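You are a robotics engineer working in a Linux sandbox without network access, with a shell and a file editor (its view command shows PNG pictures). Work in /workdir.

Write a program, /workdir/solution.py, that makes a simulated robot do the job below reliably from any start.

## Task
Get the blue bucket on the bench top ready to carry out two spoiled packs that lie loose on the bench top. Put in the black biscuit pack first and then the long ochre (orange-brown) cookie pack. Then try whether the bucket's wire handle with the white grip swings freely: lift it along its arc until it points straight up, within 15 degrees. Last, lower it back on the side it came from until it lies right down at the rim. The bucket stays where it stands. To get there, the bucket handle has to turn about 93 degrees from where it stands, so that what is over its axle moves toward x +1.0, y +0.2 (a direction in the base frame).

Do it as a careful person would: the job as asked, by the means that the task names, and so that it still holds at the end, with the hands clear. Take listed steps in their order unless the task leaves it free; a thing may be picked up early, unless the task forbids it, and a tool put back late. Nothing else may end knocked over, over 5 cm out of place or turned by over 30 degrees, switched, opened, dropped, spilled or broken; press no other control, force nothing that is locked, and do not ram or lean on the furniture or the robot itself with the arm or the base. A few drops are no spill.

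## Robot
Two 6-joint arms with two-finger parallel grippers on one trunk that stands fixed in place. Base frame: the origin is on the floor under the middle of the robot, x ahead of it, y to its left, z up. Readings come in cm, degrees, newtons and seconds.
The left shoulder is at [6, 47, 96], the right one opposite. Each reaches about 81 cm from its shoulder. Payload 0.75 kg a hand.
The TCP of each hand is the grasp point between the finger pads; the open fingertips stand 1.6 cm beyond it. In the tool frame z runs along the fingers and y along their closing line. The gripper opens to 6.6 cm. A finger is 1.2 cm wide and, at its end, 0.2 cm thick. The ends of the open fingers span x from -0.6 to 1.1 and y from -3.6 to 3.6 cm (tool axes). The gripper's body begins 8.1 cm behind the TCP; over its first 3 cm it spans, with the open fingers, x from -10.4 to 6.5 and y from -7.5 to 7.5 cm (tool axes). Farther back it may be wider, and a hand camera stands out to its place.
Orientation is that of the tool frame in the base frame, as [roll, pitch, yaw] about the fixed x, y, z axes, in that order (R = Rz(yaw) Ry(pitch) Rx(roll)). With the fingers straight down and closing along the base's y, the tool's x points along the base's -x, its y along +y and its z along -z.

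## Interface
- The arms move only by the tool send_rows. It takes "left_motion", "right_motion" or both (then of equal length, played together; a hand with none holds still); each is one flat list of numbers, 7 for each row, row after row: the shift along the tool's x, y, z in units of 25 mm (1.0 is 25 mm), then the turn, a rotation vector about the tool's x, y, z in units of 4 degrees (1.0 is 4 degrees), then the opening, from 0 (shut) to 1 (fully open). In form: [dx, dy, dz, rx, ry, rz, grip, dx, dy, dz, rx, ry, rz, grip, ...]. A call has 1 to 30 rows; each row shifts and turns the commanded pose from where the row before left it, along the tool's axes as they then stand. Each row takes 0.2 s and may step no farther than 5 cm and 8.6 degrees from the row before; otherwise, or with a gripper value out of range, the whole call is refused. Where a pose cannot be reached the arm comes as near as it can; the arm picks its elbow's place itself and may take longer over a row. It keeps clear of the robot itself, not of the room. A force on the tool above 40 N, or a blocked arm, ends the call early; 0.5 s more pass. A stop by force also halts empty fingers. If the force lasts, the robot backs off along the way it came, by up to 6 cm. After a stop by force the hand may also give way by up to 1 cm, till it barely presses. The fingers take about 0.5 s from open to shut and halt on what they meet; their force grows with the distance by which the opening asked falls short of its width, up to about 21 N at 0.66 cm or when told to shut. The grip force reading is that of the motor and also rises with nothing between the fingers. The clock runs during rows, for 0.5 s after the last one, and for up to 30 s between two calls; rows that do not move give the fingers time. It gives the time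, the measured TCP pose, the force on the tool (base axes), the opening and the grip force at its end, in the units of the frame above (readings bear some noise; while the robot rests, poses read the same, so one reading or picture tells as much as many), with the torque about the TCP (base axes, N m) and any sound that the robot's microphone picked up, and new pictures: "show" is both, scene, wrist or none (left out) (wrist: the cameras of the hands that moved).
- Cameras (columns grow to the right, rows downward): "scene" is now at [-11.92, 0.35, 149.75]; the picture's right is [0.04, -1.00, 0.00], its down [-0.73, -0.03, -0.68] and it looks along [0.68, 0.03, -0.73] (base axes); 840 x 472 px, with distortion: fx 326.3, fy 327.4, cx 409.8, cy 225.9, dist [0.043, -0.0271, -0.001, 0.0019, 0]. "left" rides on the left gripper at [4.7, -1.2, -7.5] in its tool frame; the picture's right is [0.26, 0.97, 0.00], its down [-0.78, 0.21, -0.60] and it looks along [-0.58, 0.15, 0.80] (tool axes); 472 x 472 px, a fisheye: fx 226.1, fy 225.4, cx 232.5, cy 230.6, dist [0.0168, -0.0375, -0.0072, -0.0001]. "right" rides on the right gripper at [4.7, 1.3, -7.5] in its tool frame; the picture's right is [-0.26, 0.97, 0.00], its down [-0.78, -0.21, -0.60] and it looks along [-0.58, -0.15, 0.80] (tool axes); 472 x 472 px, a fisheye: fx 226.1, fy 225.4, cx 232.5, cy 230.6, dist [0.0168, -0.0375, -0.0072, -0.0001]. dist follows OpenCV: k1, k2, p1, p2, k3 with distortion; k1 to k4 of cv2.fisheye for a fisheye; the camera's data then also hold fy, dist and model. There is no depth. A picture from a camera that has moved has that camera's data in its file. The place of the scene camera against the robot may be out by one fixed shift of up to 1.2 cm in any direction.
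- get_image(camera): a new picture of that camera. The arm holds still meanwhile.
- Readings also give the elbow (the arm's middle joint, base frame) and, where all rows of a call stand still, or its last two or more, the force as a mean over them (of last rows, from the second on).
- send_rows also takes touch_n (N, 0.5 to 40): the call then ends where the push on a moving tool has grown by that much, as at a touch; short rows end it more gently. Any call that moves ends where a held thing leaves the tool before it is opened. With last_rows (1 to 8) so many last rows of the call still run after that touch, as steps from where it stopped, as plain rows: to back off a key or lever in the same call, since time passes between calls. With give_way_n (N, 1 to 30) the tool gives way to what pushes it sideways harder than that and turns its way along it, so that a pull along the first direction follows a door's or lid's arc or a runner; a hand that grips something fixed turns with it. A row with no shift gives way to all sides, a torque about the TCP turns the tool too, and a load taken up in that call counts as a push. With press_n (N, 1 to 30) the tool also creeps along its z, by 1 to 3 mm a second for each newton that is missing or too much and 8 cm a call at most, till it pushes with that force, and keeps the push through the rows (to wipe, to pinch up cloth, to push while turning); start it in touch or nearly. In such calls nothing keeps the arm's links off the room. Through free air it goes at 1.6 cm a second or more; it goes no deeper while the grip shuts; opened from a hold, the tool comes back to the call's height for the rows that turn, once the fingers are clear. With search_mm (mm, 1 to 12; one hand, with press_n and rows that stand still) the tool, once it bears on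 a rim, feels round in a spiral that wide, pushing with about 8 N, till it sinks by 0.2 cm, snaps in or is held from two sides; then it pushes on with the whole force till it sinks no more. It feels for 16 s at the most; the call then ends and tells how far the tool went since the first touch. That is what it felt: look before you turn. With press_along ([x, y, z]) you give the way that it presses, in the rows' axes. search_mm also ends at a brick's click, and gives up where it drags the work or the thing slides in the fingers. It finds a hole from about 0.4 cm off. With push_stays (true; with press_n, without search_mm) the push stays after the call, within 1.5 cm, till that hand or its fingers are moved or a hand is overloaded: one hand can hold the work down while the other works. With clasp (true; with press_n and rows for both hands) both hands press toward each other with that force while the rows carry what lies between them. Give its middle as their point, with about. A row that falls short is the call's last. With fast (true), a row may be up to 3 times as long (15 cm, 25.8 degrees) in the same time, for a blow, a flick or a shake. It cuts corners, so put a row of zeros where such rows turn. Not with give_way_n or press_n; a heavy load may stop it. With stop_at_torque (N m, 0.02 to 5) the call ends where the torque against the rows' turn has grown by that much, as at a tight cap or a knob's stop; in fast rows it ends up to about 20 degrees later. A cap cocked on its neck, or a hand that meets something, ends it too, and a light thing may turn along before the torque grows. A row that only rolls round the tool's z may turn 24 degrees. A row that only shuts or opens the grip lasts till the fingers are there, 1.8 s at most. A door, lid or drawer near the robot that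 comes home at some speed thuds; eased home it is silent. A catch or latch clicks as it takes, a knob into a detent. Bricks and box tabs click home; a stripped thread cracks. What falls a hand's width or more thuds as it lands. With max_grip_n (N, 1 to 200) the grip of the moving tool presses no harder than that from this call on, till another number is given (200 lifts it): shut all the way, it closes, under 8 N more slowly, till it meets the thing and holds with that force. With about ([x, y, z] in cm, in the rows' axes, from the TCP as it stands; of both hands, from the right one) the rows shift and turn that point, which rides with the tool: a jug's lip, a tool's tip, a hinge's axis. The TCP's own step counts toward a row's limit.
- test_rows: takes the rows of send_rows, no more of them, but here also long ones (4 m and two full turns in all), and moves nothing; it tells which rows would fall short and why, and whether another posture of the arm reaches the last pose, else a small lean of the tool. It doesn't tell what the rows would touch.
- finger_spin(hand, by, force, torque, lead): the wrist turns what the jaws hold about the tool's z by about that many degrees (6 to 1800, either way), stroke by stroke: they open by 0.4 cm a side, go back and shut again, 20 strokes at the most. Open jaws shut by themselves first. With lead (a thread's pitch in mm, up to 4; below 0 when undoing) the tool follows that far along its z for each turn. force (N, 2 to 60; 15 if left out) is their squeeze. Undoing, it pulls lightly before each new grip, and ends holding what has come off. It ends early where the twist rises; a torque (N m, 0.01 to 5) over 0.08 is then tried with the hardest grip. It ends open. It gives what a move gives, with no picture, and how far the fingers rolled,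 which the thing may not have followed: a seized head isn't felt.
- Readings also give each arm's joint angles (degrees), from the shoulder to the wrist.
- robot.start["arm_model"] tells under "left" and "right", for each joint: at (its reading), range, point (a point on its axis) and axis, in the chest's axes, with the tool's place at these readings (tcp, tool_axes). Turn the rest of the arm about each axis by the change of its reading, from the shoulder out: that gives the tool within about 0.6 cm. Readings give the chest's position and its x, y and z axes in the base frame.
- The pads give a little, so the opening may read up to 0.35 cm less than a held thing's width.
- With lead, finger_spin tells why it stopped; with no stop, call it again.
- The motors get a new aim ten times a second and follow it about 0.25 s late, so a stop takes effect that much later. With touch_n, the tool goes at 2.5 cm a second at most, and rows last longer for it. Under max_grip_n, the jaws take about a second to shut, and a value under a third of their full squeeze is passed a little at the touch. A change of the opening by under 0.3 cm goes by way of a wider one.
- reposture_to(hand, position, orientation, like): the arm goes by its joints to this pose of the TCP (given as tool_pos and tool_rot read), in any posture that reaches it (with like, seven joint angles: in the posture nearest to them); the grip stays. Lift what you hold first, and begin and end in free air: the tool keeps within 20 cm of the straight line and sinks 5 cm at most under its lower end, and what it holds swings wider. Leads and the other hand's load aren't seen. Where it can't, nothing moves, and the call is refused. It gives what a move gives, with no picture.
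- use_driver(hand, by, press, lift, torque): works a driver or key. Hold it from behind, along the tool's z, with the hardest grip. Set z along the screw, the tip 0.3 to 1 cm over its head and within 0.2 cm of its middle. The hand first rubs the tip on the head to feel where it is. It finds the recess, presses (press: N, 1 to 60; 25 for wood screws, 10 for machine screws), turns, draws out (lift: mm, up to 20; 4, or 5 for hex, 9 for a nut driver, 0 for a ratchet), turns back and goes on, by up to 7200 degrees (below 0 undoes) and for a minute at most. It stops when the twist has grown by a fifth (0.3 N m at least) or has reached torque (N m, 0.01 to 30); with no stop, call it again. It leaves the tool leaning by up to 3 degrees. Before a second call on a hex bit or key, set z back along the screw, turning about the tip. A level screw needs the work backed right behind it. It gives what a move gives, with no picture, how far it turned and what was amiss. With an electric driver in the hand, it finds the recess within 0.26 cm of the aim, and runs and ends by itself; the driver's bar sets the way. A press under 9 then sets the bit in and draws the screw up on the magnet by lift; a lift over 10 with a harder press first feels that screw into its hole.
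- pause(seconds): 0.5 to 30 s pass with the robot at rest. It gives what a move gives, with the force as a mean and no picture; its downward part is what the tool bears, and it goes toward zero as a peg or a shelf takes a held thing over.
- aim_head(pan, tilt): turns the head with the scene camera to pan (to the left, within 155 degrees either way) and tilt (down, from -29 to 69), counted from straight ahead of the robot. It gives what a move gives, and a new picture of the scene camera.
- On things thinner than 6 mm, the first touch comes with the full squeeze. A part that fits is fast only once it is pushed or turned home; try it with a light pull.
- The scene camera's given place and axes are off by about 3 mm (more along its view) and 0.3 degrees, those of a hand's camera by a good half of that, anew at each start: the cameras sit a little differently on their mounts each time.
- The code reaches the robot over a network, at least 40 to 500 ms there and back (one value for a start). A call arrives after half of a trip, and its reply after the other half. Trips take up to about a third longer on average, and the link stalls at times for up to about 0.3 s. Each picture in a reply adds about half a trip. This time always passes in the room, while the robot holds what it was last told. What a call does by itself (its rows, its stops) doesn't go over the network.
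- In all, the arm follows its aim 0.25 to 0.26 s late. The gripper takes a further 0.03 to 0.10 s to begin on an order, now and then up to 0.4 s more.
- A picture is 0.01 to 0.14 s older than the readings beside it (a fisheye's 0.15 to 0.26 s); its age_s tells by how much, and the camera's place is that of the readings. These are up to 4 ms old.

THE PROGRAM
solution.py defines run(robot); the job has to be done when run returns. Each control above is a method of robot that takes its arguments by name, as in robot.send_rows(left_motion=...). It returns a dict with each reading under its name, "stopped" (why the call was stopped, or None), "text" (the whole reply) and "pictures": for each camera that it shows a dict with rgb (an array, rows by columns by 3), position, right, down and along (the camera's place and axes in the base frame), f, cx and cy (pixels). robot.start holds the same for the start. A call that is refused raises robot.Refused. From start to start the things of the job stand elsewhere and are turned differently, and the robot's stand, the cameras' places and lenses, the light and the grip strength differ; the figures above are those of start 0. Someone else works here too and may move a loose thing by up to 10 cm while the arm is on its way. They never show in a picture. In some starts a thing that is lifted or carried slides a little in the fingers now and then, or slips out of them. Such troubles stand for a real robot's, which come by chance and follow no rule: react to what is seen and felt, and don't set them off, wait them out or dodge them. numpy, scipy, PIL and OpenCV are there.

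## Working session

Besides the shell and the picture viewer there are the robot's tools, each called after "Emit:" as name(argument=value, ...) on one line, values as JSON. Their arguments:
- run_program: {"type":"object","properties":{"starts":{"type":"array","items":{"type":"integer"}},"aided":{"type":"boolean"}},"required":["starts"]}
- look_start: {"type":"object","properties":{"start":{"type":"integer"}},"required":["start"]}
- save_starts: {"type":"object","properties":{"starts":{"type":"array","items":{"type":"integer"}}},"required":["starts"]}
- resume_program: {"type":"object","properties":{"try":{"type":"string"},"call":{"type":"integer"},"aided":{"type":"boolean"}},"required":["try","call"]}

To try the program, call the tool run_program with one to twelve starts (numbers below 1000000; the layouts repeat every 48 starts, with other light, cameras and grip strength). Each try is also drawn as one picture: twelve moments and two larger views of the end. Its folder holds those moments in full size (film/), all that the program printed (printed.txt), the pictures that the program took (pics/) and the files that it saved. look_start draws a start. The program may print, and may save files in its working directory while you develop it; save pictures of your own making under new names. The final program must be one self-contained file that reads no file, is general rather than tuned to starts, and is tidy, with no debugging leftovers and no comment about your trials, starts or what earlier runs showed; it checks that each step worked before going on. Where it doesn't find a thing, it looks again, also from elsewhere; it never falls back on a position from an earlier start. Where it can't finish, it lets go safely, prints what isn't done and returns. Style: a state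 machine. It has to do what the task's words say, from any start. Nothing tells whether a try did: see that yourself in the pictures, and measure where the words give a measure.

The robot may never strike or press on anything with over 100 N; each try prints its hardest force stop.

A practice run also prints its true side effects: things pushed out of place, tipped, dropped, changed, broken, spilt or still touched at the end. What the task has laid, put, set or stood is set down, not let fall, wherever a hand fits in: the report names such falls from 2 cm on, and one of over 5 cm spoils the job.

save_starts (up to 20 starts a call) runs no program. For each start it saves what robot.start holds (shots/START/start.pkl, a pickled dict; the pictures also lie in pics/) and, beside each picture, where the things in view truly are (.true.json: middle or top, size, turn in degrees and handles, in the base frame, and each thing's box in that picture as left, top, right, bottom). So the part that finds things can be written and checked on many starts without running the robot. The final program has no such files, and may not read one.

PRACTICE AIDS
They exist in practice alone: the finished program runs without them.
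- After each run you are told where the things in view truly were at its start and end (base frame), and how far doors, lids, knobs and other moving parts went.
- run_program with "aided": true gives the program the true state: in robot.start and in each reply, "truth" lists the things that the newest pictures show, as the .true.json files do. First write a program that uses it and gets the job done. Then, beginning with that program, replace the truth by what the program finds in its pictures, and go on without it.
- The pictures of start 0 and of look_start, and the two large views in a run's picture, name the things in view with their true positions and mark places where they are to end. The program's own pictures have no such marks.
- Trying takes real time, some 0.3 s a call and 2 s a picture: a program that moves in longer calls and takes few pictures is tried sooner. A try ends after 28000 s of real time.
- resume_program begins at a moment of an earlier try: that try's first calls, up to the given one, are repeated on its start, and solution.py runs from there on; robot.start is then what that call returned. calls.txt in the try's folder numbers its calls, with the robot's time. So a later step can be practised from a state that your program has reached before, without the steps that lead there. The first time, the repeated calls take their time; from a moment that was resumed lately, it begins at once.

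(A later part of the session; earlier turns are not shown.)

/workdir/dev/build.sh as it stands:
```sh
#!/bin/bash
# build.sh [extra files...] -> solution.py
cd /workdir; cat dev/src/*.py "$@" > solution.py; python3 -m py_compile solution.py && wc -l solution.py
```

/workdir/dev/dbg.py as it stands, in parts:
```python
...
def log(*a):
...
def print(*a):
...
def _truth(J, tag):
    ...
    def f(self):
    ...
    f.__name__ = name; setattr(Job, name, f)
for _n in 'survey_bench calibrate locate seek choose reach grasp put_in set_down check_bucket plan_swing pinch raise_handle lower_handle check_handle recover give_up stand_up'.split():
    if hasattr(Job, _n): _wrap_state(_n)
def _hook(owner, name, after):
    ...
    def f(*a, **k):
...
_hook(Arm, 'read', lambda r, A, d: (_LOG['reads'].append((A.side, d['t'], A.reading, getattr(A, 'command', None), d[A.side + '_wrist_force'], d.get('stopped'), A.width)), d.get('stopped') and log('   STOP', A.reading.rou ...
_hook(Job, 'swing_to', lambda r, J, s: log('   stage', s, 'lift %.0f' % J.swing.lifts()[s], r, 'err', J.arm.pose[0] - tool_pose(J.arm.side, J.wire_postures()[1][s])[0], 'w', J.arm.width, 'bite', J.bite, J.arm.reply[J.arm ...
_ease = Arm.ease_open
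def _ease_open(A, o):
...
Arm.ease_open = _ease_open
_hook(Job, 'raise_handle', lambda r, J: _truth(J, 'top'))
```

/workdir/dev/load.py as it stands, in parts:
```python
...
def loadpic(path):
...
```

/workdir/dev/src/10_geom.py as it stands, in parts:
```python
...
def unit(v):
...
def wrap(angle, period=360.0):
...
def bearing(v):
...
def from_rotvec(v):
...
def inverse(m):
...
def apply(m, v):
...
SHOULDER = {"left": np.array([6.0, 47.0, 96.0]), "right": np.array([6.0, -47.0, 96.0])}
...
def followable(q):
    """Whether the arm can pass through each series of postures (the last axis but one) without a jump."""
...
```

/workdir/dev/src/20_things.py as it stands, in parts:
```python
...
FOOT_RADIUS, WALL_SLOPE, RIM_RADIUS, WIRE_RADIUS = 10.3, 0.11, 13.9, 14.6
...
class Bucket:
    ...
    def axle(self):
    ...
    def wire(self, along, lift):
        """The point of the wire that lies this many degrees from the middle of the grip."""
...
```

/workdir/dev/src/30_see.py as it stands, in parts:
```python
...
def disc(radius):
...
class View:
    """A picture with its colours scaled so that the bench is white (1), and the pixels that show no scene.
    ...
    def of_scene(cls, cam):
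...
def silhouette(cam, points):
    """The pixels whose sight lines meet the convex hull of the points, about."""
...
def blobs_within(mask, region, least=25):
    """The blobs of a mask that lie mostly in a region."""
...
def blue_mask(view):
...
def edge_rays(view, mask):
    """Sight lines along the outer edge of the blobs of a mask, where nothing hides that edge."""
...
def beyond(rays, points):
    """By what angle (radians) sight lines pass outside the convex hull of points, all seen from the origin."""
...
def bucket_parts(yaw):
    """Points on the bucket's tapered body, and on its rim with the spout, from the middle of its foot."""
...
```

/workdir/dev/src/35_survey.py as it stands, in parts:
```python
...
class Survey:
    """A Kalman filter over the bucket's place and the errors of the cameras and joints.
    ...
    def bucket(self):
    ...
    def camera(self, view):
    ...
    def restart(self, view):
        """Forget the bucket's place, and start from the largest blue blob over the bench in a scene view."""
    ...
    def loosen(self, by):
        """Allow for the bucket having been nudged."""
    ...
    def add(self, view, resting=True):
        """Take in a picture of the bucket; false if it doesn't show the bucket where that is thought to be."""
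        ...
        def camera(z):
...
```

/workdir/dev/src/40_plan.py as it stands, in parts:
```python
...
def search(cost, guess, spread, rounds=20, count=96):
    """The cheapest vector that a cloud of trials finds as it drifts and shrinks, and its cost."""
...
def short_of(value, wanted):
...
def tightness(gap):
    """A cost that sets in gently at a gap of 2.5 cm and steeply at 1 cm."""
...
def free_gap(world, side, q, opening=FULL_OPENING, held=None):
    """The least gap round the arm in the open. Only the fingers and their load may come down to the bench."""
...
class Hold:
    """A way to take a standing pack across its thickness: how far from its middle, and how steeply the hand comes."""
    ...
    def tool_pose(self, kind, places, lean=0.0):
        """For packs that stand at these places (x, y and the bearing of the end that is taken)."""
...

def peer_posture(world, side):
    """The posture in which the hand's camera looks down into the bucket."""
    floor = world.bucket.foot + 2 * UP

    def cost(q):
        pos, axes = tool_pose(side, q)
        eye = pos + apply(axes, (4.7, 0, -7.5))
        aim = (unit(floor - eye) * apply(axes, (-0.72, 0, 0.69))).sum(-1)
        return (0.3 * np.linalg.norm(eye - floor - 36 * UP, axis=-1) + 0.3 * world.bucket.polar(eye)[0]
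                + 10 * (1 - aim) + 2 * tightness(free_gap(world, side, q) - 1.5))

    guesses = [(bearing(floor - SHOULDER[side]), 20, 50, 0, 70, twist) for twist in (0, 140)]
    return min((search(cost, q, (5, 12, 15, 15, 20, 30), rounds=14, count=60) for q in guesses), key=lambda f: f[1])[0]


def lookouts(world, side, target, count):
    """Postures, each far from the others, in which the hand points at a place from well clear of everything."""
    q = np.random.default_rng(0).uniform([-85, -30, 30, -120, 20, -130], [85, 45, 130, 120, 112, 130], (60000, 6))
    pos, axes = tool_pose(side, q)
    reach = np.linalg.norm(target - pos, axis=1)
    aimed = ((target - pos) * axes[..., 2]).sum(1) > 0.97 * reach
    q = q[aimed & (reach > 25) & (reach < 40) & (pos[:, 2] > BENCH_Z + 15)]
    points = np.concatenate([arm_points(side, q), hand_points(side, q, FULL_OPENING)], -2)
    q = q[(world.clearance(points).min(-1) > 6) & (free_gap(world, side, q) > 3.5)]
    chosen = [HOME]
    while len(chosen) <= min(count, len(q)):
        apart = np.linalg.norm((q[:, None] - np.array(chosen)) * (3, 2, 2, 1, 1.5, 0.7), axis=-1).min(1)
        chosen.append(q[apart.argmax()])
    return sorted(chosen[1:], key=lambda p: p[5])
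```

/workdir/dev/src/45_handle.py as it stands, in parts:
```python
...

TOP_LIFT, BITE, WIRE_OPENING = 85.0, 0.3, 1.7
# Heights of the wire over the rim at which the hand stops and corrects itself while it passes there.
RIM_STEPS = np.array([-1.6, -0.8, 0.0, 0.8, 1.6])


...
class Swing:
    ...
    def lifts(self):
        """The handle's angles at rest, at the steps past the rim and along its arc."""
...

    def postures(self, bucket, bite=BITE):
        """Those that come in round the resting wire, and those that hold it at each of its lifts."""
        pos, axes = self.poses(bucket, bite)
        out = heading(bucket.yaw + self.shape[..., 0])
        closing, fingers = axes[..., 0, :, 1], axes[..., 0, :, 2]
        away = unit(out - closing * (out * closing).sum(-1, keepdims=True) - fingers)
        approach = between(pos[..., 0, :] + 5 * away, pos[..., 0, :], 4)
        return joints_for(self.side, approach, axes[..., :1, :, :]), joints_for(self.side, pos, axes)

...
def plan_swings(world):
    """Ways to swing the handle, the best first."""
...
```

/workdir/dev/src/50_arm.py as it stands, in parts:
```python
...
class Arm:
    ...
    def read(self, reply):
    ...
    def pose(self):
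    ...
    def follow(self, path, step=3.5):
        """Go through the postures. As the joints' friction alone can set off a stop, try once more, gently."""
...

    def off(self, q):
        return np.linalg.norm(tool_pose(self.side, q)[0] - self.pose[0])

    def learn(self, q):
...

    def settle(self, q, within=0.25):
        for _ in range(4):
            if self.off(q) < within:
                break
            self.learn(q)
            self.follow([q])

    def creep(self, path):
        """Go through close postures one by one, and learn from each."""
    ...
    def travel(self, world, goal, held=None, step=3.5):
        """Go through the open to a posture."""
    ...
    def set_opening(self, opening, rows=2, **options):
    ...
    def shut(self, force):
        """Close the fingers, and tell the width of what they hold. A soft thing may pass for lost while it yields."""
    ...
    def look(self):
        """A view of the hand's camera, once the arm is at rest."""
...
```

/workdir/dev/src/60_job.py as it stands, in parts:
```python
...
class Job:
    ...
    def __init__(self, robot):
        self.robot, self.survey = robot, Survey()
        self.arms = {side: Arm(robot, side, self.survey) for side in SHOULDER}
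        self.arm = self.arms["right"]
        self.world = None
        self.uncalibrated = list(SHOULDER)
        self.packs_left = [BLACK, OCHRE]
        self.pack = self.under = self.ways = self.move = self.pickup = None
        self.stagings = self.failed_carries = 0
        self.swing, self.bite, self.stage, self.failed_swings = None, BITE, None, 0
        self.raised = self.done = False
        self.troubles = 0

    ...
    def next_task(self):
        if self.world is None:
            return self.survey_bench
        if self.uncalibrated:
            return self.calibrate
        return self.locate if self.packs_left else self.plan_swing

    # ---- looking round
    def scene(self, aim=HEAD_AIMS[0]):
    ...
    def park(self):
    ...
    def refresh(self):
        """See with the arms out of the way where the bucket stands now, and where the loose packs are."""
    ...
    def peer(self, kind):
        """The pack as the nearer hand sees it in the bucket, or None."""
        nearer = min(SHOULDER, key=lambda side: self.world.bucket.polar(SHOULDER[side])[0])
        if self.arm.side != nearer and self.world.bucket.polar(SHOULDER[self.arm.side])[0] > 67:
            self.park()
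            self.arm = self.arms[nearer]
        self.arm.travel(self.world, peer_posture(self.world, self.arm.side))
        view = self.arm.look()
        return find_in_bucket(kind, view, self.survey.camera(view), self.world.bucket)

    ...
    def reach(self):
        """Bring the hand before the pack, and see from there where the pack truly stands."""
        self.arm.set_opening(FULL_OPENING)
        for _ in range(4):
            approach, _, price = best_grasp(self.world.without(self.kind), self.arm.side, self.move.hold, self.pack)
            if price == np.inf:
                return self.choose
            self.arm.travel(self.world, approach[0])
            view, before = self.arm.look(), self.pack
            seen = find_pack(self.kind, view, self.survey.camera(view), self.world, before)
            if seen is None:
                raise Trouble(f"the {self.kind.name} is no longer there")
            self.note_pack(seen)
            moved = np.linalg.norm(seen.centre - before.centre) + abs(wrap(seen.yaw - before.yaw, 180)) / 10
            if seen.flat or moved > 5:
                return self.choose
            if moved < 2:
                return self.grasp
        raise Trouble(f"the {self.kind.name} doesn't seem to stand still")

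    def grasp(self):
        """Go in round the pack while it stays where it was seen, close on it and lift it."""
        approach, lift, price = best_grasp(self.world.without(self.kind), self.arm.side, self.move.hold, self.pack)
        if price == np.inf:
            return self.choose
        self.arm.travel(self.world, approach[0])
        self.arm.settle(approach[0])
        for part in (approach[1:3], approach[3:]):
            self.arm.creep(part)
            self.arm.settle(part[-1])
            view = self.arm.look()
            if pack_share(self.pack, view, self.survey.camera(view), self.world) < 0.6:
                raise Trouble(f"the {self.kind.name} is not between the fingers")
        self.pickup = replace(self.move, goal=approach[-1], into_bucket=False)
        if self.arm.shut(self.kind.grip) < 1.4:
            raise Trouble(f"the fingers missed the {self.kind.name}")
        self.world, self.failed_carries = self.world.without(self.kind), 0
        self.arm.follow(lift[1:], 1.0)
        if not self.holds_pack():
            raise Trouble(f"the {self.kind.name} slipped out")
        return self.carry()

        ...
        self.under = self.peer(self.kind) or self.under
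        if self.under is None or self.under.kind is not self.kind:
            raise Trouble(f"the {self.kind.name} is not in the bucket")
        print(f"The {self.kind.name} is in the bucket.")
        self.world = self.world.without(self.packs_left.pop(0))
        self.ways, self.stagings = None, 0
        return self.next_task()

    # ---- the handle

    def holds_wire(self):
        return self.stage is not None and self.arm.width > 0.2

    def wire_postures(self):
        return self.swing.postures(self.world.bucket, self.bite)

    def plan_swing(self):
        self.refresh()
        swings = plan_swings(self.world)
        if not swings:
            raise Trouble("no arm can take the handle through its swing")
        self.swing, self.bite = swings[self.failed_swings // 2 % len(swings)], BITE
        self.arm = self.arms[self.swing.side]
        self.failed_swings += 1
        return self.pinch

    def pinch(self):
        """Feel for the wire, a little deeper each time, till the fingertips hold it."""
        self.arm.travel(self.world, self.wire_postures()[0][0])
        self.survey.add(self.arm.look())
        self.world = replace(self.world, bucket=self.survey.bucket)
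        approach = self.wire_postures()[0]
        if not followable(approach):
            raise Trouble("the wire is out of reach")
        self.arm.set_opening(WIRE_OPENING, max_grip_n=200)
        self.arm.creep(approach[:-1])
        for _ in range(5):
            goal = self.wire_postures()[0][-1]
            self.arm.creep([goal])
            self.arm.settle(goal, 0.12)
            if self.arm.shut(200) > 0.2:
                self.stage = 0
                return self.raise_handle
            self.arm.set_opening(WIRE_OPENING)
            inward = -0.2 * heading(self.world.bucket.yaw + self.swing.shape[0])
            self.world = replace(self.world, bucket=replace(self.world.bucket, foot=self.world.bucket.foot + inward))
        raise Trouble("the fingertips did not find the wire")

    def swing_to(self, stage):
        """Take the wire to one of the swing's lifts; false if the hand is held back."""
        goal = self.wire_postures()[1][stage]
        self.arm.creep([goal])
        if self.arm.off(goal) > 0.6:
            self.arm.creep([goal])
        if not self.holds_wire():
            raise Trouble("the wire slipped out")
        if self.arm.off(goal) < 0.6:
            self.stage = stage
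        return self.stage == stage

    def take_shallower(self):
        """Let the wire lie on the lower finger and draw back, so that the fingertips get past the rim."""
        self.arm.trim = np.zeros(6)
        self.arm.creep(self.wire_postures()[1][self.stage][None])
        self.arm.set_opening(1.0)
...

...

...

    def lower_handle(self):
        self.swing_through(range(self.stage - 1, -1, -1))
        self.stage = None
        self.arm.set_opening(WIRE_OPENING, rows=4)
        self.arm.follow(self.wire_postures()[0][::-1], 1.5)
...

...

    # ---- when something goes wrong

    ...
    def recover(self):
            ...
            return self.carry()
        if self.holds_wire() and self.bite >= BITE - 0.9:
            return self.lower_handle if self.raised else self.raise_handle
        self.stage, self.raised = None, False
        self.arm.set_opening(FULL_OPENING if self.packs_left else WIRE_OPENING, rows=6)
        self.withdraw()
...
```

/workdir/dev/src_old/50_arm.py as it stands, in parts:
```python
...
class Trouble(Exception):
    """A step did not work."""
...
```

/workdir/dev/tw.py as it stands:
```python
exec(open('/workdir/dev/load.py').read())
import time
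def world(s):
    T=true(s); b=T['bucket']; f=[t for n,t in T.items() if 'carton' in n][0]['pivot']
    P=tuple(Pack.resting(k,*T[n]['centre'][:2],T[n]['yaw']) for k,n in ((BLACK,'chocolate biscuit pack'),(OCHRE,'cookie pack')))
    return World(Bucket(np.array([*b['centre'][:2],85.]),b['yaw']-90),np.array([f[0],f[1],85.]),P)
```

Emit:
run_program(starts=[1,30,3], aided=true)

```text
start 1: the program ran to its end; ended at 171 s after 134 calls; force stops 0; side effects: none; picture: runs/024_start1/film.png
truly, at the start (base frame, cm): chocolate biscuit pack middle [41.2, -28.5, 88.7], turned -102.0 degrees; bucket middle [48.2, -3.0, 98.2], turned 175.0 degrees; cookie pack middle [41.9, 25.4, 88.3], turned -83.0 degrees; bucket handle middle [49.3, 10.2, 108.8], turned to 93.0 degrees (shut 93.0, open -93.0); stock carton left flap middle [53.8, -42.0, 108.6], turned to 52.3 degrees (shut -90.0, open 60.0); print key middle [64.0, 49.5, 93.3], slid to -0.0 (shut 0.0, open 0.3); clear key middle [64.0, 44.5, 93.3], slid to -0.0 (shut 0.0, open 0.3)
truly, at the end (base frame, cm): chocolate biscuit pack middle [41.2, -28.5, 88.7], turned -102.0 degrees; bucket middle [51.1, -1.0, 98.2], turned -173.0 degrees; cookie pack middle [41.9, 25.4, 88.3], turned -83.0 degrees; bucket handle middle [49.6, 12.2, 108.8], turned to 93.0 degrees (shut 93.0, open -93.0); stock carton left flap middle [53.8, -42.0, 108.6], turned to 52.3 degrees (shut -90.0, open 60.0); checked cloth middle [58.5, 24.4, 86.9], its own corners [[55.6, 23.6, 85.1], [61.9, 17.8, 85.3], [52.6, 22.1, 85.2], [56.0, 37.9, 85.5]], 17% lying open; clear key middle [64.0, 44.5, 93.3], slid to -0.0 (shut 0.0, open 0.3)
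truly, parts that move: bucket handle turns from 93 (shut) to -93 (open) degrees: 93 at the start, 72.8 to 93 on the way, 93 at the end; stock carton left flap turns from -90 (shut) to 60 (open) degrees: 52.3 at the start, 52.3 to 52.3 on the way, 52.3 at the end; print key slides from 0 (shut) to 3 (open) mm: -0 at the start, -0 to -0 on the way, -0 at the end; clear key slides from 0 (shut) to 3 (open) mm: -0 at the start, -0 to -0 on the way, -0 at the end; stock carton back flap turns from -90 (shut) to 60 (open) degrees: 38.2 at the start, 38.2 to 38.2 on the way, 38.2 at the end

start 30: the program ran to its end; ended at 212 s after 139 calls; force stops 0; side effects: bucket/bail is still touched; picture: runs/024_start30/film.png
truly, at the start (base frame, cm): chocolate biscuit pack middle [33.8, -20.4, 88.7], turned -44.0 degrees; bucket middle [45.5, 9.0, 98.2], turned 96.0 degrees; cookie pack middle [46.9, 38.4, 88.3], turned -92.0 degrees; stock carton left flap middle [53.8, -32.0, 108.6], turned to 52.3 degrees (shut -90.0, open 60.0); clear key middle [64.0, 54.5, 93.3], slid to -0.0 (shut 0.0, open 0.3); checked cloth middle [58.5, 34.4, 86.9], its own corners [[55.6, 33.6, 85.1], [61.9, 27.8, 85.3], [52.6, 32.1, 85.2], [56.0, 47.9, 85.5]], 17% lying open; print key middle [64.0, 59.5, 93.3], slid to -0.0 (shut 0.0, open 0.3); cookie pack middle [63.9, -73.3, 109.2], turned -93.0 degrees
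truly, at the end (base frame, cm): chocolate biscuit pack middle [33.8, -20.4, 88.7], turned -44.0 degrees; bucket middle [46.2, 9.1, 98.3], turned 172.0 degrees; cookie pack middle [46.9, 38.4, 88.3], turned -92.0 degrees; bucket handle middle [47.9, 22.3, 108.8], turned to 93.0 degrees (shut 93.0, open -93.0); stock carton left flap middle [53.8, -32.0, 108.6], turned to 52.3 degrees (shut -90.0, open 60.0); checked cloth middle [58.5, 34.4, 86.9], its own corners [[55.6, 33.6, 85.1], [61.9, 27.8, 85.3], [52.6, 32.1, 85.2], [56.0, 47.9, 85.5]], 17% lying open; clear key middle [64.0, 54.5, 93.3], slid to -0.0 (shut 0.0, open 0.3); cookie pack middle [63.9, -73.3, 109.2], turned -93.0 degrees
truly, parts that move: stock carton left flap turns from -90 (shut) to 60 (open) degrees: 52.3 at the start, 52.3 to 52.3 on the way, 52.3 at the end; clear key slides from 0 (shut) to 3 (open) mm: -0 at the start, -0 to -0 on the way, -0 at the end; print key slides from 0 (shut) to 3 (open) mm: -0 at the start, -0 to -0 on the way, -0 at the end; station power switch turns from -12 (shut) to 12 (open) degrees: 12 at the start, 12 to 12 on the way, 12 at the end; bucket handle turns from 93 (shut) to -93 (open) degrees: 93 at the start, 67.4 to 93 on the way, 93 at the end; label roll lid turns from 0 (shut) to 93 (open) degrees: -0 at the start, -0 to -0 on the way, -0 at the end; stock carton back flap turns from -90 (shut) to 60 (open) degrees: 38.2 at the start, 38.2 to 38.2 on the way, 38.2 at the end; spray bottle trigger turns from 0 (shut) to 20 (open) degrees: -0 at the start, -0 to -0 on the way, -0 at the end

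start 3: the program ran to its end; ended at 168 s after 148 calls; force stops 0; side effects: none; picture: runs/024_start3/film.png
truly, at the start (base frame, cm): chocolate biscuit pack middle [27.9, -26.6, 88.7], turned -12.0 degrees; bucket middle [47.0, -4.2, 98.2], turned -95.0 degrees; cookie pack middle [40.0, 37.6, 88.3], turned 33.0 degrees; bucket handle middle [33.8, -3.1, 108.8], turned to 93.0 degrees (shut 93.0, open -93.0); stock carton left flap middle [53.8, -42.0, 108.6], turned to 52.3 degrees (shut -90.0, open 60.0); print key middle [64.0, 49.5, 93.3], slid to -0.0 (shut 0.0, open 0.3); clear key middle [64.0, 44.5, 93.3], slid to -0.0 (shut 0.0, open 0.3)
truly, at the end (base frame, cm): chocolate biscuit pack middle [27.9, -26.6, 88.7], turned -12.0 degrees; bucket middle [48.1, -3.6, 98.2], turned -92.0 degrees; cookie pack middle [40.0, 37.6, 88.3], turned 33.0 degrees; bucket handle middle [34.9, -3.2, 108.8], turned to 93.0 degrees (shut 93.0, open -93.0); stock carton left flap middle [53.8, -42.0, 108.6], turned to 52.3 degrees (shut -90.0, open 60.0); print key middle [64.0, 49.5, 93.3], slid to -0.0 (shut 0.0, open 0.3); clear key middle [64.0, 44.5, 93.3], slid to -0.0 (shut 0.0, open 0.3)
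truly, parts that move: bucket handle turns from 93 (shut) to -93 (open) degrees: 93 at the start, 73.9 to 93 on the way, 93 at the end; stock carton left flap turns from -90 (shut) to 60 (open) degrees: 52.3 at the start, 52.3 to 52.3 on the way, 52.3 at the end; print key slides from 0 (shut) to 3 (open) mm: -0 at the start, -0 to -0 on the way, -0 at the end; clear key slides from 0 (shut) to 3 (open) mm: -0 at the start, -0 to -0 on the way, -0 at the end; stock carton back flap turns from -90 (shut) to 60 (open) degrees: 38.2 at the start, 38.2 to 38.2 on the way, 38.2 at the end
```

```bash
cd /workdir; for s in 1 30 3; do tail -n +4 runs/024_start$s/log.txt | cut -c1-120 | sed 's/  */ /g'; done
```

```text
Swing(side='left', flip=1, shape=array([31.55, 27.26, 2.71, 9.02]))
close view True [-0.01 0.01 0. ] 84.0 true 85.0
bite -0.20 (reached -0.23, z 0.09) w 0.0 pushed in 0.00
bite 0.00 (reached -0.15, z 0.11) w 0.0 pushed in 0.22
bite 0.20 (reached 0.16, z 0.08) w 0.31 pushed in 0.00
bite 0.35 (reached 0.33, z -0.06) w 0.31 pushed in 0.00
 1 lift 2 true 0.2 tilt 0 out 0.09 z -0.43 w 0.31 bucket [ 0.1 -0.2 0. ] 1.0
 2 lift 6 true 5.2 tilt 0 out -0.05 z -0.12 w 0.31 bucket [ 0.2 -0.3 0. ] 1.0
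 3 lift 9 true 9.1 tilt 0 out -0.06 z -0.08 w 0.31 bucket [ 0.2 -0.3 0. ] 0.0
 4 lift 13 true 12.8 tilt 0 out 0.02 z -0.09 w 0.31 bucket [ 0.2 -0.2 0. ] 0.0
 5 lift 17 true 17.2 tilt 0 out 0.08 z 0.05 w 0.31 bucket [ 0.1 -0.2 0. ] 0.0
 4 lift 13 true 11.3 tilt 0 out 0.06 z -0.38 w 0.31 bucket [ 0.2 -0.2 0. ] 0.0
 3 lift 9 true 8.6 tilt 0 out 0.03 z -0.18 w 0.31 bucket [ 0.2 -0.2 0. ] 0.0
 2 lift 6 true 5.6 tilt 0 out -0.10 z -0.06 w 0.31 bucket [ 0.2 -0.4 0. ] 1.0
 1 lift 2 true 2.1 tilt 0 out -0.02 z -0.02 w 0.31 bucket [ 0.1 -0.3 0. ] 0.0
 0 lift -3 true -2.8 tilt 0 out 0.02 z -0.03 w 0.31 bucket [ 0.2 -0.2 0. ] 0.0
bite 0.55 (reached 0.55, z 0.06) w 0.31 pushed in 0.00
 1 lift 2 true 0.3 tilt 0 out 0.11 z -0.41 w 0.31 bucket [ 0.1 -0.1 0. ] 0.0
 2 lift 6 true 2.9 tilt 0 out -0.03 z -0.49 w 0.31 bucket [ 0. -0.3 0.1] 0.0
 3 lift 9 true 3.3 tilt 3 out -0.06 z -0.20 w 0.31 bucket [0.1 0.2 0.6] 1.0
 4 lift 13 true 3.6 tilt 6 out -0.06 z -0.07 w 0.31 bucket [0.1 0.5 1. ] 0.0
 5 lift 17 true 3.8 tilt 9 out 0.00 z 0.04 w 0.31 bucket [0.4 1. 1.4] 0.0
TROUBLE tilt
bite 0.75 (reached 0.69, z -0.03) w 0.31 pushed in 0.00
 1 lift 2 true 0.3 tilt 0 out 0.01 z -0.41 w 0.31 bucket [1.4 1. 0. ] -353.0
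 2 lift 6 true 2.4 tilt 1 out -0.13 z -0.51 w 0.31 bucket [1.4 0.9 0.1] -353.0
 3 lift 9 true 2.4 tilt 3 out -0.01 z -0.32 w 0.31 bucket [1.4 1.5 0.6] -353.0
 4 lift 13 true 2.5 tilt 7 out 0.04 z 0.06 w 0.31 bucket [1.6 2.2 1.2] -353.0
TROUBLE tilt
Swing(side='left', flip=1, shape=array([44.5 , 40.39, -6.98, -7.14]))
close view True [-0.01 0. 0. ] 8.0 true 6.0
bite -0.20 (reached -0.16, z 0.01) w 0.0 pushed in 0.56
bite 0.00 (reached 0.06, z -0.01) w 0.31 pushed in 0.08
bite 0.20 (reached 0.34, z 0.04) w 0.34 pushed in 0.00
bite 0.35 (reached 0.28, z -0.01) w 0.34 pushed in 0.00
 1 lift 2 true 2.7 tilt 0 out 0.09 z 0.05 w 0.34 bucket [-0.4 -0.4 0. ] 0.0
 2 lift 7 true 6.7 tilt 0 out 0.09 z -0.04 w 0.34 bucket [-0.3 -0.4 0. ] 0.0
 3 lift 11 true 8.8 tilt 0 out 0.15 z -0.44 w 0.34 bucket [-0.3 -0.4 0.1] 0.0
 4 lift 16 true 9.3 tilt 2 out -0.08 z -0.34 w 0.37 bucket [-0.3 -0.4 0.4] -1.0
 5 lift 20 true 22.6 tilt 0 out -0.18 z 0.26 w 0.34 bucket [-0.5 -0.7 0. ] 0.0
 4 lift 16 true 13.8 tilt 0 out -0.04 z -0.27 w 0.34 bucket [-0.5 -0.6 0. ] 1.0
 3 lift 11 true 11.5 tilt 0 out -0.05 z -0.03 w 0.34 bucket [-0.4 -0.6 0. ] 0.0
 2 lift 7 true 6.2 tilt 0 out -0.02 z -0.09 w 0.34 bucket [-0.4 -0.6 0. ] 0.0
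 1 lift 2 true 2.4 tilt 0 out -0.02 z 0.03 w 0.34 bucket [-0.4 -0.6 0. ] 0.0
 0 lift -3 true -3.0 tilt 0 out -0.01 z 0.00 w 0.34 bucket [-0.4 -0.5 0. ] 0.0
bite 0.55 (reached 0.64, z 0.05) w 0.31 pushed in 0.06
 1 lift 2 true 2.9 tilt 0 out -0.08 z 0.01 w 0.34 bucket [-0.4 -0.5 0. ] 1.0
 2 lift 7 true 3.4 tilt 0 out 0.06 z -0.62 w 0.37 bucket [-0.2 -0.5 0.1] 0.0
 3 lift 11 true 3.4 tilt 4 out 0.00 z -0.22 w 0.4 bucket [ 0. -0.3 0.7] -1.0
 4 lift 16 true 3.5 tilt 6 out 0.02 z -0.17 w 0.4 bucket [0.1 0. 1.1] -3.0
 5 lift 20 true 3.5 tilt 10 out 0.04 z 0.02 w 0.4 bucket [0.2 0.2 1.6] -5.0
TROUBLE tilt
bite 0.75 (reached 0.57, z 2.49) w 0.0 pushed in -0.54
 1 lift 2 true -3.0 tilt 1 out 0.10 z 1.33 w 0.0 bucket [0.6 0.3 0. ] 76.0
 2 lift 7 true -3.0 tilt 1 out 0.06 z 0.60 w 0.0 bucket [0.6 0.3 0. ] 76.0
 3 lift 11 true -3.0 tilt 0 out -0.00 z -0.69 w 0.0 bucket [0.6 0.1 0. ] 76.0
 4 lift 16 true -3.0 tilt 0 out 0.05 z -1.06 w 0.0 bucket [0.6 0.1 0. ] 76.0
 5 lift 20 true -3.0 tilt 0 out 0.03 z -0.29 w 0.0 bucket [0.6 0.1 0. ] 76.0
 4 lift 16 true -3.0 tilt 0 out 0.12 z -0.25 w 0.0 bucket [0.6 0.1 0. ] 76.0
 3 lift 11 true -3.0 tilt 0 out -0.07 z -0.10 w 0.0 bucket [0.6 0.1 0. ] 76.0
 2 lift 7 true -3.0 tilt 0 out 0.12 z -0.11 w 0.0 bucket [0.7 0.1 0. ] 76.0
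 1 lift 2 true -3.0 tilt 0 out -0.01 z 0.07 w 0.0 bucket [0.7 0.1 0. ] 76.0
 0 lift -3 true -3.0 tilt 0 out -0.06 z 0.33 w 0.0 bucket [0.7 0.1 0. ] 76.0
Swing(side='right', flip=-1, shape=array([27.63, 7.21, 2.98, 11.16]))
close view True [-0.01 -0.01 0. ] 176.0 true -185.0
bite -0.20 (reached -0.19, z 0.16) w 0.0 pushed in 0.00
bite 0.00 (reached 0.03, z 0.00) w 0.0 pushed in 0.13
bite 0.20 (reached 0.17, z -0.05) w 0.0 pushed in 0.71
bite 0.35 (reached 0.35, z -0.01) w 0.32 pushed in 0.09
 1 lift 2 true -0.7 tilt 0 out 0.06 z -0.50 w 0.32 bucket [0.6 0.4 0. ] 0.0
 2 lift 5 true 4.6 tilt 0 out 0.06 z -0.13 w 0.32 bucket [0.6 0.3 0. ] 1.0
 3 lift 9 true 8.5 tilt 0 out 0.06 z -0.04 w 0.32 bucket [0.7 0.3 0. ] 1.0
 4 lift 13 true 12.2 tilt 0 out 0.12 z 0.01 w 0.32 bucket [0.6 0.3 0. ] 0.0
 5 lift 16 true 16.1 tilt 0 out 0.02 z 0.07 w 0.32 bucket [0.7 0.4 0.1] 0.0
 4 lift 13 true 10.4 tilt 0 out 0.17 z -0.38 w 0.32 bucket [0.6 0.4 0. ] 0.0
 3 lift 9 true 8.0 tilt 0 out 0.10 z -0.13 w 0.32 bucket [0.6 0.4 0. ] 0.0
 2 lift 5 true 4.9 tilt 0 out -0.01 z -0.01 w 0.32 bucket [0.7 0.4 0.1] 0.0
 1 lift 2 true 1.2 tilt 0 out -0.05 z -0.08 w 0.32 bucket [0.8 0.4 0. ] 1.0
 0 lift -3 true -3.0 tilt 0 out -0.03 z 0.03 w 0.32 bucket [0.8 0.3 0. ] 1.0
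bite 0.55 (reached 0.51, z 0.01) w 0.32 pushed in -0.09
 1 lift 2 true -0.2 tilt 0 out 0.27 z -0.42 w 0.32 bucket [0.6 0.3 0. ] 1.0
 2 lift 5 true 4.2 tilt 0 out 0.06 z -0.22 w 0.32 bucket [0.8 0.3 0. ] 1.0
 3 lift 9 true 8.4 tilt 0 out -0.01 z -0.06 w 0.32 bucket [0.9 0.4 0. ] 1.0
 4 lift 13 true 11.8 tilt 0 out 0.01 z -0.08 w 0.32 bucket [0.9 0.3 0. ] 1.0
 5 lift 16 true 16.0 tilt 0 out 0.02 z 0.03 w 0.32 bucket [0.9 0.4 0.1] 1.0
 4 lift 13 true 10.2 tilt 0 out 0.15 z -0.40 w 0.32 bucket [0.8 0.3 0. ] 1.0
 3 lift 9 true 8.0 tilt 0 out -0.03 z -0.11 w 0.32 bucket [0.9 0.3 0.1] 1.0
 2 lift 5 true 4.6 tilt 0 out 0.03 z -0.10 w 0.32 bucket [0.9 0.3 0. ] 0.0
 1 lift 2 true 1.5 tilt 0 out -0.07 z -0.04 w 0.32 bucket [1. 0.3 0.1] 1.0
 0 lift -3 true -3.0 tilt 0 out 0.00 z 0.03 w 0.32 bucket [1. 0.2 0. ] 1.0
bite 0.75 (reached 0.73, z 0.12) w 0.32 pushed in 0.00
 1 lift 2 true -0.6 tilt 0 out 0.23 z -0.49 w 0.32 bucket [0.8 0.1 0. ] 1.0
 2 lift 5 true 2.3 tilt 0 out 0.08 z -0.47 w 0.32 bucket [0.9 0.1 0.1] 1.0
 3 lift 9 true 2.3 tilt 3 out 0.03 z -0.07 w 0.32 bucket [0.4 0.2 0.6] 0.0
 4 lift 13 true 13.2 tilt 0 out 0.11 z 0.22 w 0.32 bucket [0.7 0.7 0. ] 3.0
 5 lift 16 true 16.1 tilt 0 out 0.04 z 0.05 w 0.32 bucket [0.8 0.8 0. ] 3.0
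 4 lift 13 true 10.1 tilt 0 out 0.17 z -0.45 w 0.32 bucket [0.8 0.7 0. ] 3.0
 3 lift 9 true 7.5 tilt 0 out 0.06 z -0.21 w 0.32 bucket [0.9 0.7 0. ] 3.0
 2 lift 5 true 4.7 tilt 0 out -0.00 z -0.07 w 0.32 bucket [0.9 0.7 0. ] 3.0
 1 lift 2 true 1.5 tilt 0 out 0.03 z -0.01 w 0.32 bucket [0.9 0.6 0. ] 3.0
 0 lift -3 true -3.0 tilt 0 out -0.15 z 0.01 w 0.32 bucket [1.1 0.6 0. ] 3.0
```

```bash
cd /workdir
cat > dev/t35.py <<'EOF'
exec(open('/workdir/dev/tw.py').read())
for s in (1,30,3):
    fs=sorted(glob.glob(f'runs/024_start{s}/pics/*_scene.json')); V=[View.of_scene(loadpic(f[:-5])) for f in fs[1:34]]
    S=Survey(); S.restart(V[0]); o=[]
    for i,v in enumerate(V):
        cam=S.camera(v); sil=silhouette(cam,S.bucket.foot+np.vstack(bucket_parts(S.bucket.yaw))); b=blobs_within(blue_mask(v),sil)
        o.append('%d:%s'%(i,'/'.join(str(int((b&(cv2.dilate(sil,disc(r))==0)).sum())) for r in (2,3,4))))
    print(s,*o)
EOF
python3 dev/t35.py
```

```text
1 0:0/0/0 1:0/0/0 2:0/0/0 3:0/0/0 4:0/0/0 5:0/0/0 6:0/0/0 7:0/0/0 8:0/0/0 9:0/0/0 10:0/0/0 11:0/0/0 12:0/0/0 13:0/0/0 14:0/0/0 15:0/0/0 16:0/0/0 17:0/0/0 18:0/0/0 19:0/0/0 20:0/0/0 21:0/0/0 22:0/0/0 23:0/0/0 24:127/34/1 25:631/451/279 26:1177/977/783 27:451/292/152 28:441/287/147 29:392/244/110 30:388/240/110 31:923/736/552 32:1616/1403/1185
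30 0:0/0/0 1:0/0/0 2:0/0/0 3:35/5/0 4:34/5/0 5:35/6/0 6:36/6/0 7:39/8/0 8:38/7/0 9:36/7/0 10:28/0/0 11:25/0/0 12:27/0/0 13:90/25/1 14:103/38/9 15:88/29/3 16:71/26/1 17:66/24/1 18:65/23/1 19:62/21/1 20:64/24/1 21:60/20/1 22:42/8/0 23:32/3/0 24:285/143/32 25:666/491/327 26:1329/1122/883 27:0/0/0 28:25/9/0 29:6/0/0 30:0/0/0 31:23/7/0 32:25/7/0
3 0:0/0/0 1:0/0/0 2:0/0/0 3:0/0/0 4:0/0/0 5:0/0/0 6:0/0/0 7:12/0/0 8:12/0/0 9:12/0/0 10:3/0/0 11:3/0/0 12:5/0/0 13:3/0/0 14:6/0/0 15:3/0/0 16:3/0/0 17:9/0/0 18:11/0/0 19:7/0/0 20:8/0/0 21:6/0/0 22:3/0/0 23:13/0/0 24:17/0/0 25:16/0/0 26:16/0/0 27:10/0/0 28:21/0/0 29:17/0/0 30:23/0/0 31:15/0/0 32:13/0/0
```

```bash
cd /workdir; cat > dev/t35.py <<'EOF'
exec(open('/workdir/dev/tw.py').read())
import copy
for s in (1,30,3):
    fs=sorted(glob.glob(f'runs/024_start{s}/pics/*_scene.json')); V=[View.of_scene(loadpic(f[:-5])) for f in fs[1:39]]
    S=Survey(); S.restart(V[0]); o=[]; t=time.time()
    for i,v in enumerate(V):
        if i<7: continue
        T=copy.deepcopy(S); T.loosen(2.0); ok=T.add(v,resting=False)
        if i in (8,20,32): base=T.bucket.foot
        if i>=8: o.append('%d:%s'%(i,'%.2f'%np.linalg.norm(T.bucket.foot-base) if ok else 'X'))
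    print(s,*o,time.time()-t)
EOF
OMP_NUM_THREADS=1 python3 dev/t35.py
```

```text
1 8:0.00 9:0.02 10:0.07 11:0.09 12:0.14 13:0.16 14:0.06 15:0.16 16:0.09 17:0.15 18:0.05 19:0.06 20:0.00 21:0.01 22:0.13 23:0.21 24:0.19 25:X 26:X 27:1.88 28:1.87 29:1.77 30:1.63 31:X 32:X 5.7817628383636475
30 8:0.00 9:0.02 10:0.06 11:0.13 12:0.04 13:0.25 14:0.23 15:0.21 16:0.22 17:0.10 18:0.11 19:0.12 20:0.00 21:0.08 22:0.10 23:0.21 24:0.98 25:X 26:X 27:0.84 28:1.70 29:1.63 30:1.62 31:1.33 32:0.00 33:0.02 34:0.02 35:0.02 36:0.03 37:0.02 6.785648345947266
3 8:0.00 9:0.03 10:0.13 11:0.19 12:0.06 13:0.13 14:0.02 15:0.13 16:0.14 17:0.08 18:0.07 19:0.13 20:0.00 21:0.02 22:0.12 23:0.10 24:0.21 25:0.20 26:0.26 27:0.14 28:0.22 29:0.14 30:0.28 31:0.25 32:0.00 33:0.03 34:0.16 35:0.12 36:0.56 37:0.65 7.381855249404907
```

```bash
cd /workdir; cat >> dev/src/37_find.py <<'EOF'


def bucket_tilt(view, cam, bucket):
    """By how many degrees the bucket is tipped over the edge of its foot, from its outline; 0 if that is hidden."""
    def misses(guess, scale):
        rotation = from_rotvec([*guess[2:], 0])
        foot = bucket.foot + [*guess[:2], FOOT_RADIUS * np.hypot(*rotation[2, :2])] - cam["position"]
        r = np.minimum(*(beyond(rays, foot + part @ rotation.T) for part in parts)) * cam["f"] / scale
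        return np.concatenate([np.sign(r) * np.sqrt(np.log1p(r * r)), guess * [1, 1, 0.4, 0.4]])

    parts, found = bucket_parts(bucket.yaw), np.zeros(4)
    region = cv2.dilate(silhouette(cam, bucket.foot + np.vstack(parts)), disc(20))
    rays = edge_rays(view, blobs_within(blue_mask(view), region))
    for scale in (5.0, 2.0, 0.8) if len(rays) > 50 else ():
        found = least_squares(misses, found, args=(scale,), max_nfev=20).x
    return np.hypot(*found[2:])
EOF
cat > dev/t35.py <<'EOF'
exec(open('/workdir/dev/tw.py').read())
for s in (1,30,3):
    fs=sorted(glob.glob(f'runs/024_start{s}/pics/*_scene.json')); V=[View.of_scene(loadpic(f[:-5])) for f in fs[1:39]]
    S=Survey(); S.restart(V[0]); t=time.time()
    print(s,*['%d:%.1f'%(i,bucket_tilt(v,S.camera(v),S.bucket)) for i,v in enumerate(V) if i>5],time.time()-t)
EOF
OMP_NUM_THREADS=1 python3 dev/t35.py
```

```text
1 6:0.3 7:0.4 8:0.4 9:0.3 10:0.3 11:0.4 12:0.2 13:0.6 14:0.5 15:0.5 16:0.3 17:0.4 18:0.4 19:0.4 20:0.3 21:0.3 22:0.3 23:0.5 24:2.9 25:5.6 26:8.4 27:0.5 28:0.6 29:0.5 30:1.0 31:3.2 32:6.5 3.4352829456329346
30 6:0.6 7:0.6 8:0.6 9:0.5 10:0.5 11:0.3 12:0.7 13:2.9 14:0.6 15:0.6 16:1.0 17:0.3 18:0.4 19:0.6 20:0.6 21:0.6 22:0.5 23:0.5 24:4.1 25:6.8 26:10.1 27:0.4 28:0.0 29:0.1 30:0.0 31:0.2 32:0.3 33:0.3 34:0.3 35:0.3 36:0.3 37:0.3 4.512549877166748
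3 6:0.5 7:0.5 8:0.5 9:0.4 10:0.5 11:0.6 12:0.5 13:0.2 14:0.2 15:0.4 16:0.6 17:0.6 18:0.5 19:0.5 20:0.5 21:0.6 22:0.6 23:0.6 24:0.5 25:0.3 26:0.1 27:0.4 28:0.5 29:0.7 30:0.5 31:0.5 32:0.5 33:0.6 34:0.5 35:0.7 36:2.9 37:0.0 4.75877833366394
```

```bash
cd /workdir; python3 - <<'EOF'
p='dev/src/40_plan.py'; s=open(p).read()
a=s.index('def peer_posture('); b=s.index('def lookouts(')
s=s[:a]+'''def overlook(world, side, target, height, guesses):
    """A posture, like one of the guesses, in which the hand's camera looks down on a place from about this height."""
    def cost(q, guess):
        pos, axes = tool_pose(side, q)
        eye = pos + apply(axes, (4.7, 0, -7.5))
        sight = apply(inverse(axes), unit(target - eye))
        aside = np.abs(np.degrees(np.arctan2(-sight[..., 0], sight[..., 2])) - 32)
        return (0.3 * np.abs(eye[..., 2] - target[2] - height) + 0.4 * np.linalg.norm((eye - target)[..., :2], axis=-1)
                + 0.3 * short_of(16, aside) + 30 * sight[..., 1] ** 2 + 0.01 * np.linalg.norm(q - guess, axis=-1)
                + 2 * tightness(free_gap(world, side, q) - 1.5))

    found = [search(lambda q: cost(q, guess), guess, (5, 12, 15, 15, 20, 30), rounds=14, count=60) for guess in guesses]
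    return min(found, key=lambda f: f[1])[0]


'''+s[b:]
open(p,'w').write(s)

p='dev/src/45_handle.py'; s=open(p).read()
s=s.replace('TOP_LIFT, BITE, WIRE_OPENING = 85.0, 0.3, 1.7\n','''TOP_LIFT, WIRE_OPENING, CAGE_OPENING = 87.0, 1.7, 1.0
# How far the fingertips reach past the wire's middle as they pinch it at the rim, and how much farther above it.
BITE, CAGE_DEPTH = 0.36, 0.6
''').replace('RIM_STEPS = np.array([-1.6, -0.8, 0.0, 0.8, 1.6])\n','RIM_STEPS = np.array([-1.6, -0.8, 0.0, 0.8, 1.8])\nOVER_RIM = len(RIM_STEPS)\n').replace('14.2) +','14.14) +')
s=s.replace('''    def postures(self, bucket, bite=BITE):''','''    def outward(self, bucket, stage):
        """The direction in the handle's plane in which the wire lies from the middle of the axle."""
        return unit(bucket.wire(self.shape[0], self.lifts()[stage]) - bucket.axle)

    def postures(self, bucket, bite=BITE):''')
open(p,'w').write(s)

p='dev/src/50_arm.py'; s=open(p).read()
s=s.replace('''    def off(self, q):
        return np.linalg.norm(tool_pose(self.side, q)[0] - self.pose[0])
''','''    def miss(self, q):
        return self.pose[0] - tool_pose(self.side, q)[0]

    def off(self, q):
        return np.linalg.norm(self.miss(q))
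''')
s=s.replace('''    def settle(self, q, within=0.25):
        for _ in range(4):
            if self.off(q) < within:
                break
''','''    def settle(self, q, exactly_along=None):
        """Correct the arm till it is close to a posture, and closer still along one direction."""
        for _ in range(4 if exactly_along is None else 10):
            if self.off(q) < 0.25 and (exactly_along is None or abs(self.miss(q) @ exactly_along) < 0.05):
                break
''')
open(p,'w').write(s)

p='dev/src/60_job.py'; s=open(p).read()
s=s.replace('''        self.arm.travel(self.world, peer_posture(self.world, self.arm.side))
''','''        foot = self.world.bucket.foot
        guesses = [np.array([bearing(foot - SHOULDER[self.arm.side]), 20, 50, 0, 70, twist]) for twist in (0, 140)]
        self.arm.travel(self.world, overlook(self.world, self.arm.side, foot, 38, guesses))
''')
s=s.replace('''        """Bring the hand before the pack, and see from there where the pack truly stands."""''','''        """Bring the hand over the pack, and see from there where the pack truly stands."""''')
s=s.replace('''            self.arm.travel(self.world, approach[0])
            view, before''','''            over = approach[0] + [0, -12, 0, 0, 0, 0]
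            guesses = [over, np.append(over[:5], wrap(over[5] + 180))]
            self.arm.travel(self.world, overlook(self.world, self.arm.side, self.pack.centre, 22, guesses))
            view, before''')
s=s.replace('''        for part in (approach[1:3], approach[3:]):
''','''        for part in (approach[:1], approach[1:3], approach[3:]):
''').replace('''        self.arm.travel(self.world, approach[0])
        self.arm.settle(approach[0])
''','''        self.arm.travel(self.world, approach[0])
''')
a=s.index('    # ---- the handle\n'); b=s.index('    # ---- when something goes wrong')
s=s[:a]+'''    # ---- the handle

    def wire_posture(self, stage, deeper=0.0):
        return self.swing.postures(self.world.bucket, self.bite + deeper)[1][stage]

    def wire_approach(self):
        return self.swing.postures(self.world.bucket, self.bite)[0]

    def plan_swing(self):
        self.refresh()
        swings = plan_swings(self.world)
        if not swings:
            raise Trouble("no arm can take the handle through its swing")
        self.swing, self.bite = swings[self.swings_begun // 2 % len(swings)], BITE
        self.arm = self.arms[self.swing.side]
        self.swings_begun += 1
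        self.arm.travel(self.world, self.wire_approach()[0])
        self.arm.set_opening(WIRE_OPENING)
        return self.pinch

    def pinch_at(self, stage):
        """Close the fingertips on the wire at just the bite; false if they hold nothing."""
        goal = self.wire_posture(stage)
        self.arm.creep([goal])
        self.arm.settle(goal, self.swing.outward(self.world.bucket, stage))
        return self.arm.shut(200) > 0.2

    def pinch(self):
        """Take the resting wire. Fingers that miss it may have nudged the bucket, so it is measured each time."""
        for _ in range(3):
            self.survey.add(self.scene())
            self.survey.add(self.arm.look())
            self.world = replace(self.world, bucket=self.survey.bucket)
            if not followable(self.wire_approach()):
                raise Trouble("the wire is out of reach")
            self.arm.creep(self.wire_approach()[:-1])
            if self.pinch_at(0):
                self.stage = 0
                return self.pass_rim
            self.arm.set_opening(WIRE_OPENING)
            self.arm.follow(self.wire_approach()[::-1], 1.5)
            self.survey.loosen(0.5)
            self.bite += 0.17
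        raise Trouble("the fingertips did not find the wire")

    def along_rim(self, stages):
        """Move the pinched wire from stage to stage; false as soon as a fingertip catches on the rim."""
        self.arm.trim = np.zeros(6)
        for self.stage in stages:
            goal = self.wire_posture(self.stage)
            self.arm.creep([goal])
            if self.arm.off(goal) > 0.65:
                self.arm.creep([goal])
            if self.arm.width < 0.2:
                raise Trouble("the wire slipped out")
            view = self.scene()
            if self.arm.off(goal) > 0.65 or bucket_tilt(view, self.survey.camera(view), self.world.bucket) > 1.7:
                return False
        return True

    def take_shallower(self, stage):
        """Go back to where the rim leaves the fingers free, and pinch the wire nearer to their tips."""
        self.arm.trim = np.zeros(6)
        self.arm.creep([self.wire_posture(k) for k in np.linspace(self.stage, stage, abs(stage - self.stage) + 1, dtype=int)])
        self.arm.settle(self.wire_posture(stage), self.swing.outward(self.world.bucket, stage))
        self.stage, self.bite = stage, self.bite - 0.15
        self.arm.set_opening(CAGE_OPENING, rows=4)
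        if self.bite < BITE - 0.8 or not self.pinch_at(stage):
            raise Trouble("the fingertips can't take the wire past the rim")

    def pass_rim(self):
        while not self.along_rim(range(1, OVER_RIM + 1)):
            self.take_shallower(0)
        self.arm.settle(self.wire_posture(OVER_RIM), self.swing.outward(self.world.bucket, OVER_RIM))
        self.arm.set_opening(CAGE_OPENING, rows=4)
        return self.raise_handle

    def along_arc(self, stages):
        """Lead the wire, loose between the fingers, from stage to stage."""
        for stage in stages:
            goal = self.wire_posture(stage, CAGE_DEPTH)
            self.arm.creep([goal])
            if self.arm.off(goal) > 1.2:
                raise Trouble("the hand doesn't keep to the handle's arc")
            self.stage = stage

    def raise_handle(self):
        """Lift the handle till it points up, and feel there that the wire is still between the fingers."""
        top = len(self.swing.lifts()) - 1
        self.along_arc(range(self.stage, top + 1))
        self.arm.settle(self.wire_posture(top, CAGE_DEPTH))
        self.raised = self.arm.shut(200) > 0.2
        if not self.raised:
            raise Trouble("the wire was lost on the way up")
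        print("The handle swings up freely.")
        self.arm.set_opening(CAGE_OPENING, rows=4)
        return self.lower_handle

    def lower_handle(self):
        self.arm.trim = np.zeros(6)
        self.along_arc(range(self.stage, OVER_RIM - 1, -1))
        self.arm.settle(self.wire_posture(OVER_RIM, CAGE_DEPTH))
        self.arm.creep([self.wire_posture(OVER_RIM, CAGE_DEPTH / 2)])
        if not self.pinch_at(OVER_RIM):
            raise Trouble("the wire slipped off over the rim")
        while not self.along_rim(range(OVER_RIM - 1, -1, -1)):
            self.take_shallower(OVER_RIM)
        self.stage = None
        self.arm.set_opening(WIRE_OPENING, rows=4)
        self.arm.follow(self.wire_approach()[::-1], 1.5)
        return self.check_handle

    def check_handle(self):
        """The handle has to be seen at rest on the side that it came from."""
        self.park()
        self.done = True
        print("The handle lies at the rim again. All is done.")

'''+s[b:]
s=s.replace('''        if self.holds_wire() and self.bite >= BITE - 0.9:
            return self.lower_handle if self.raised else self.raise_handle
        self.stage, self.raised = None, False
''','''        self.stage = None
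''').replace("self.swing, self.bite, self.stage, self.failed_swings","self.swing, self.bite, self.stage, self.swings_begun").replace('''        return self.locate if self.packs_left else self.plan_swing
''','''        if self.packs_left:
            return self.locate
        return self.check_handle if self.raised else self.plan_swing
''')
open(p,'w').write(s)

p='dev/dbg.py'; s=open(p).read()
s=s.replace('pinch raise_handle','pinch pass_rim raise_handle')
a=s.index("_hook(Job, 'swing_to'"); b=s.index('_ease = Arm')
s=s[:a]+'''_hook(globals(), 'bucket_tilt', lambda r, *a: (r > 1.0 or _J.arm.off(_J.wire_posture(_J.stage)) > .55) and log('   stage', _J.stage, 'tilt %.1f' % r, 'err', _J.arm.miss(_J.wire_posture(_J.stage)), 'w', _J.arm.width, 'bite %.2f' % _J.bite))
_hook(Job, 'pinch_at', lambda r, J, s: log('   pinch_at', s, r, 'bite %.2f' % J.bite, 'out %.2f' % (J.arm.miss(J.wire_posture(s)) @ J.swing.outward(J.world.bucket, s))))
'''+s[b:]
s=s.replace("_hook(Job, 'raise_handle', lambda r, J: _truth(J, 'top'))\n","")
open(p,'w').write(s)
EOF
cat > dev/lg.py <<'EOF'
# lg.py runprefix [-a] : condensed logs
import sys,glob,re
for d in sorted(glob.glob(f'/workdir/runs/{sys.argv[1]}*')):
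    print('==',d.split('/')[-1]); line=''
    for l in open(d+'/log.txt'):
        l=re.sub(r'np\.\w+\((.*?)\)|array\((.*?)\)',lambda m:m.group(1) or m.group(2),l.strip()); l=re.sub(r'\s+',' ',l).replace('np.','').replace('[ ','[')
        if '-a' not in sys.argv:
            if re.match(r'survey_bench|calibrate|locate|reach|grasp|put_in|set_down|recover|pinch t|pass_rim|raise_h|lower_h|check_h|>> The|check_bucket',l) or 'TRUE held scene' in l: continue
            l=re.sub(r' t\d+ cpu\d+ . \[.*?\] w [\d.]+','',l); l=l.replace('Hold(offset=','(').replace(' slope=','').replace(' camera_down=','').replace('True','T').replace('False_','F').replace('False','F')
            l=re.sub(r'(shut \S+ \S+) \[.*',r'\1',l); l=re.sub(r'release at \[.*?\]','rel',l); l=re.sub(r", Bucket\(.*",'',l); l=re.sub(r" \('bucket'.*?\)\)",'',l)
        if len(line)+len(l)>230 or re.match('choose|plan_swing|>>',l): print(line); line=''
        line+=l[:200]+' | '
    print(line)
EOF
dev/build.sh dev/dbg.py
```

```text
1789 solution.py
```

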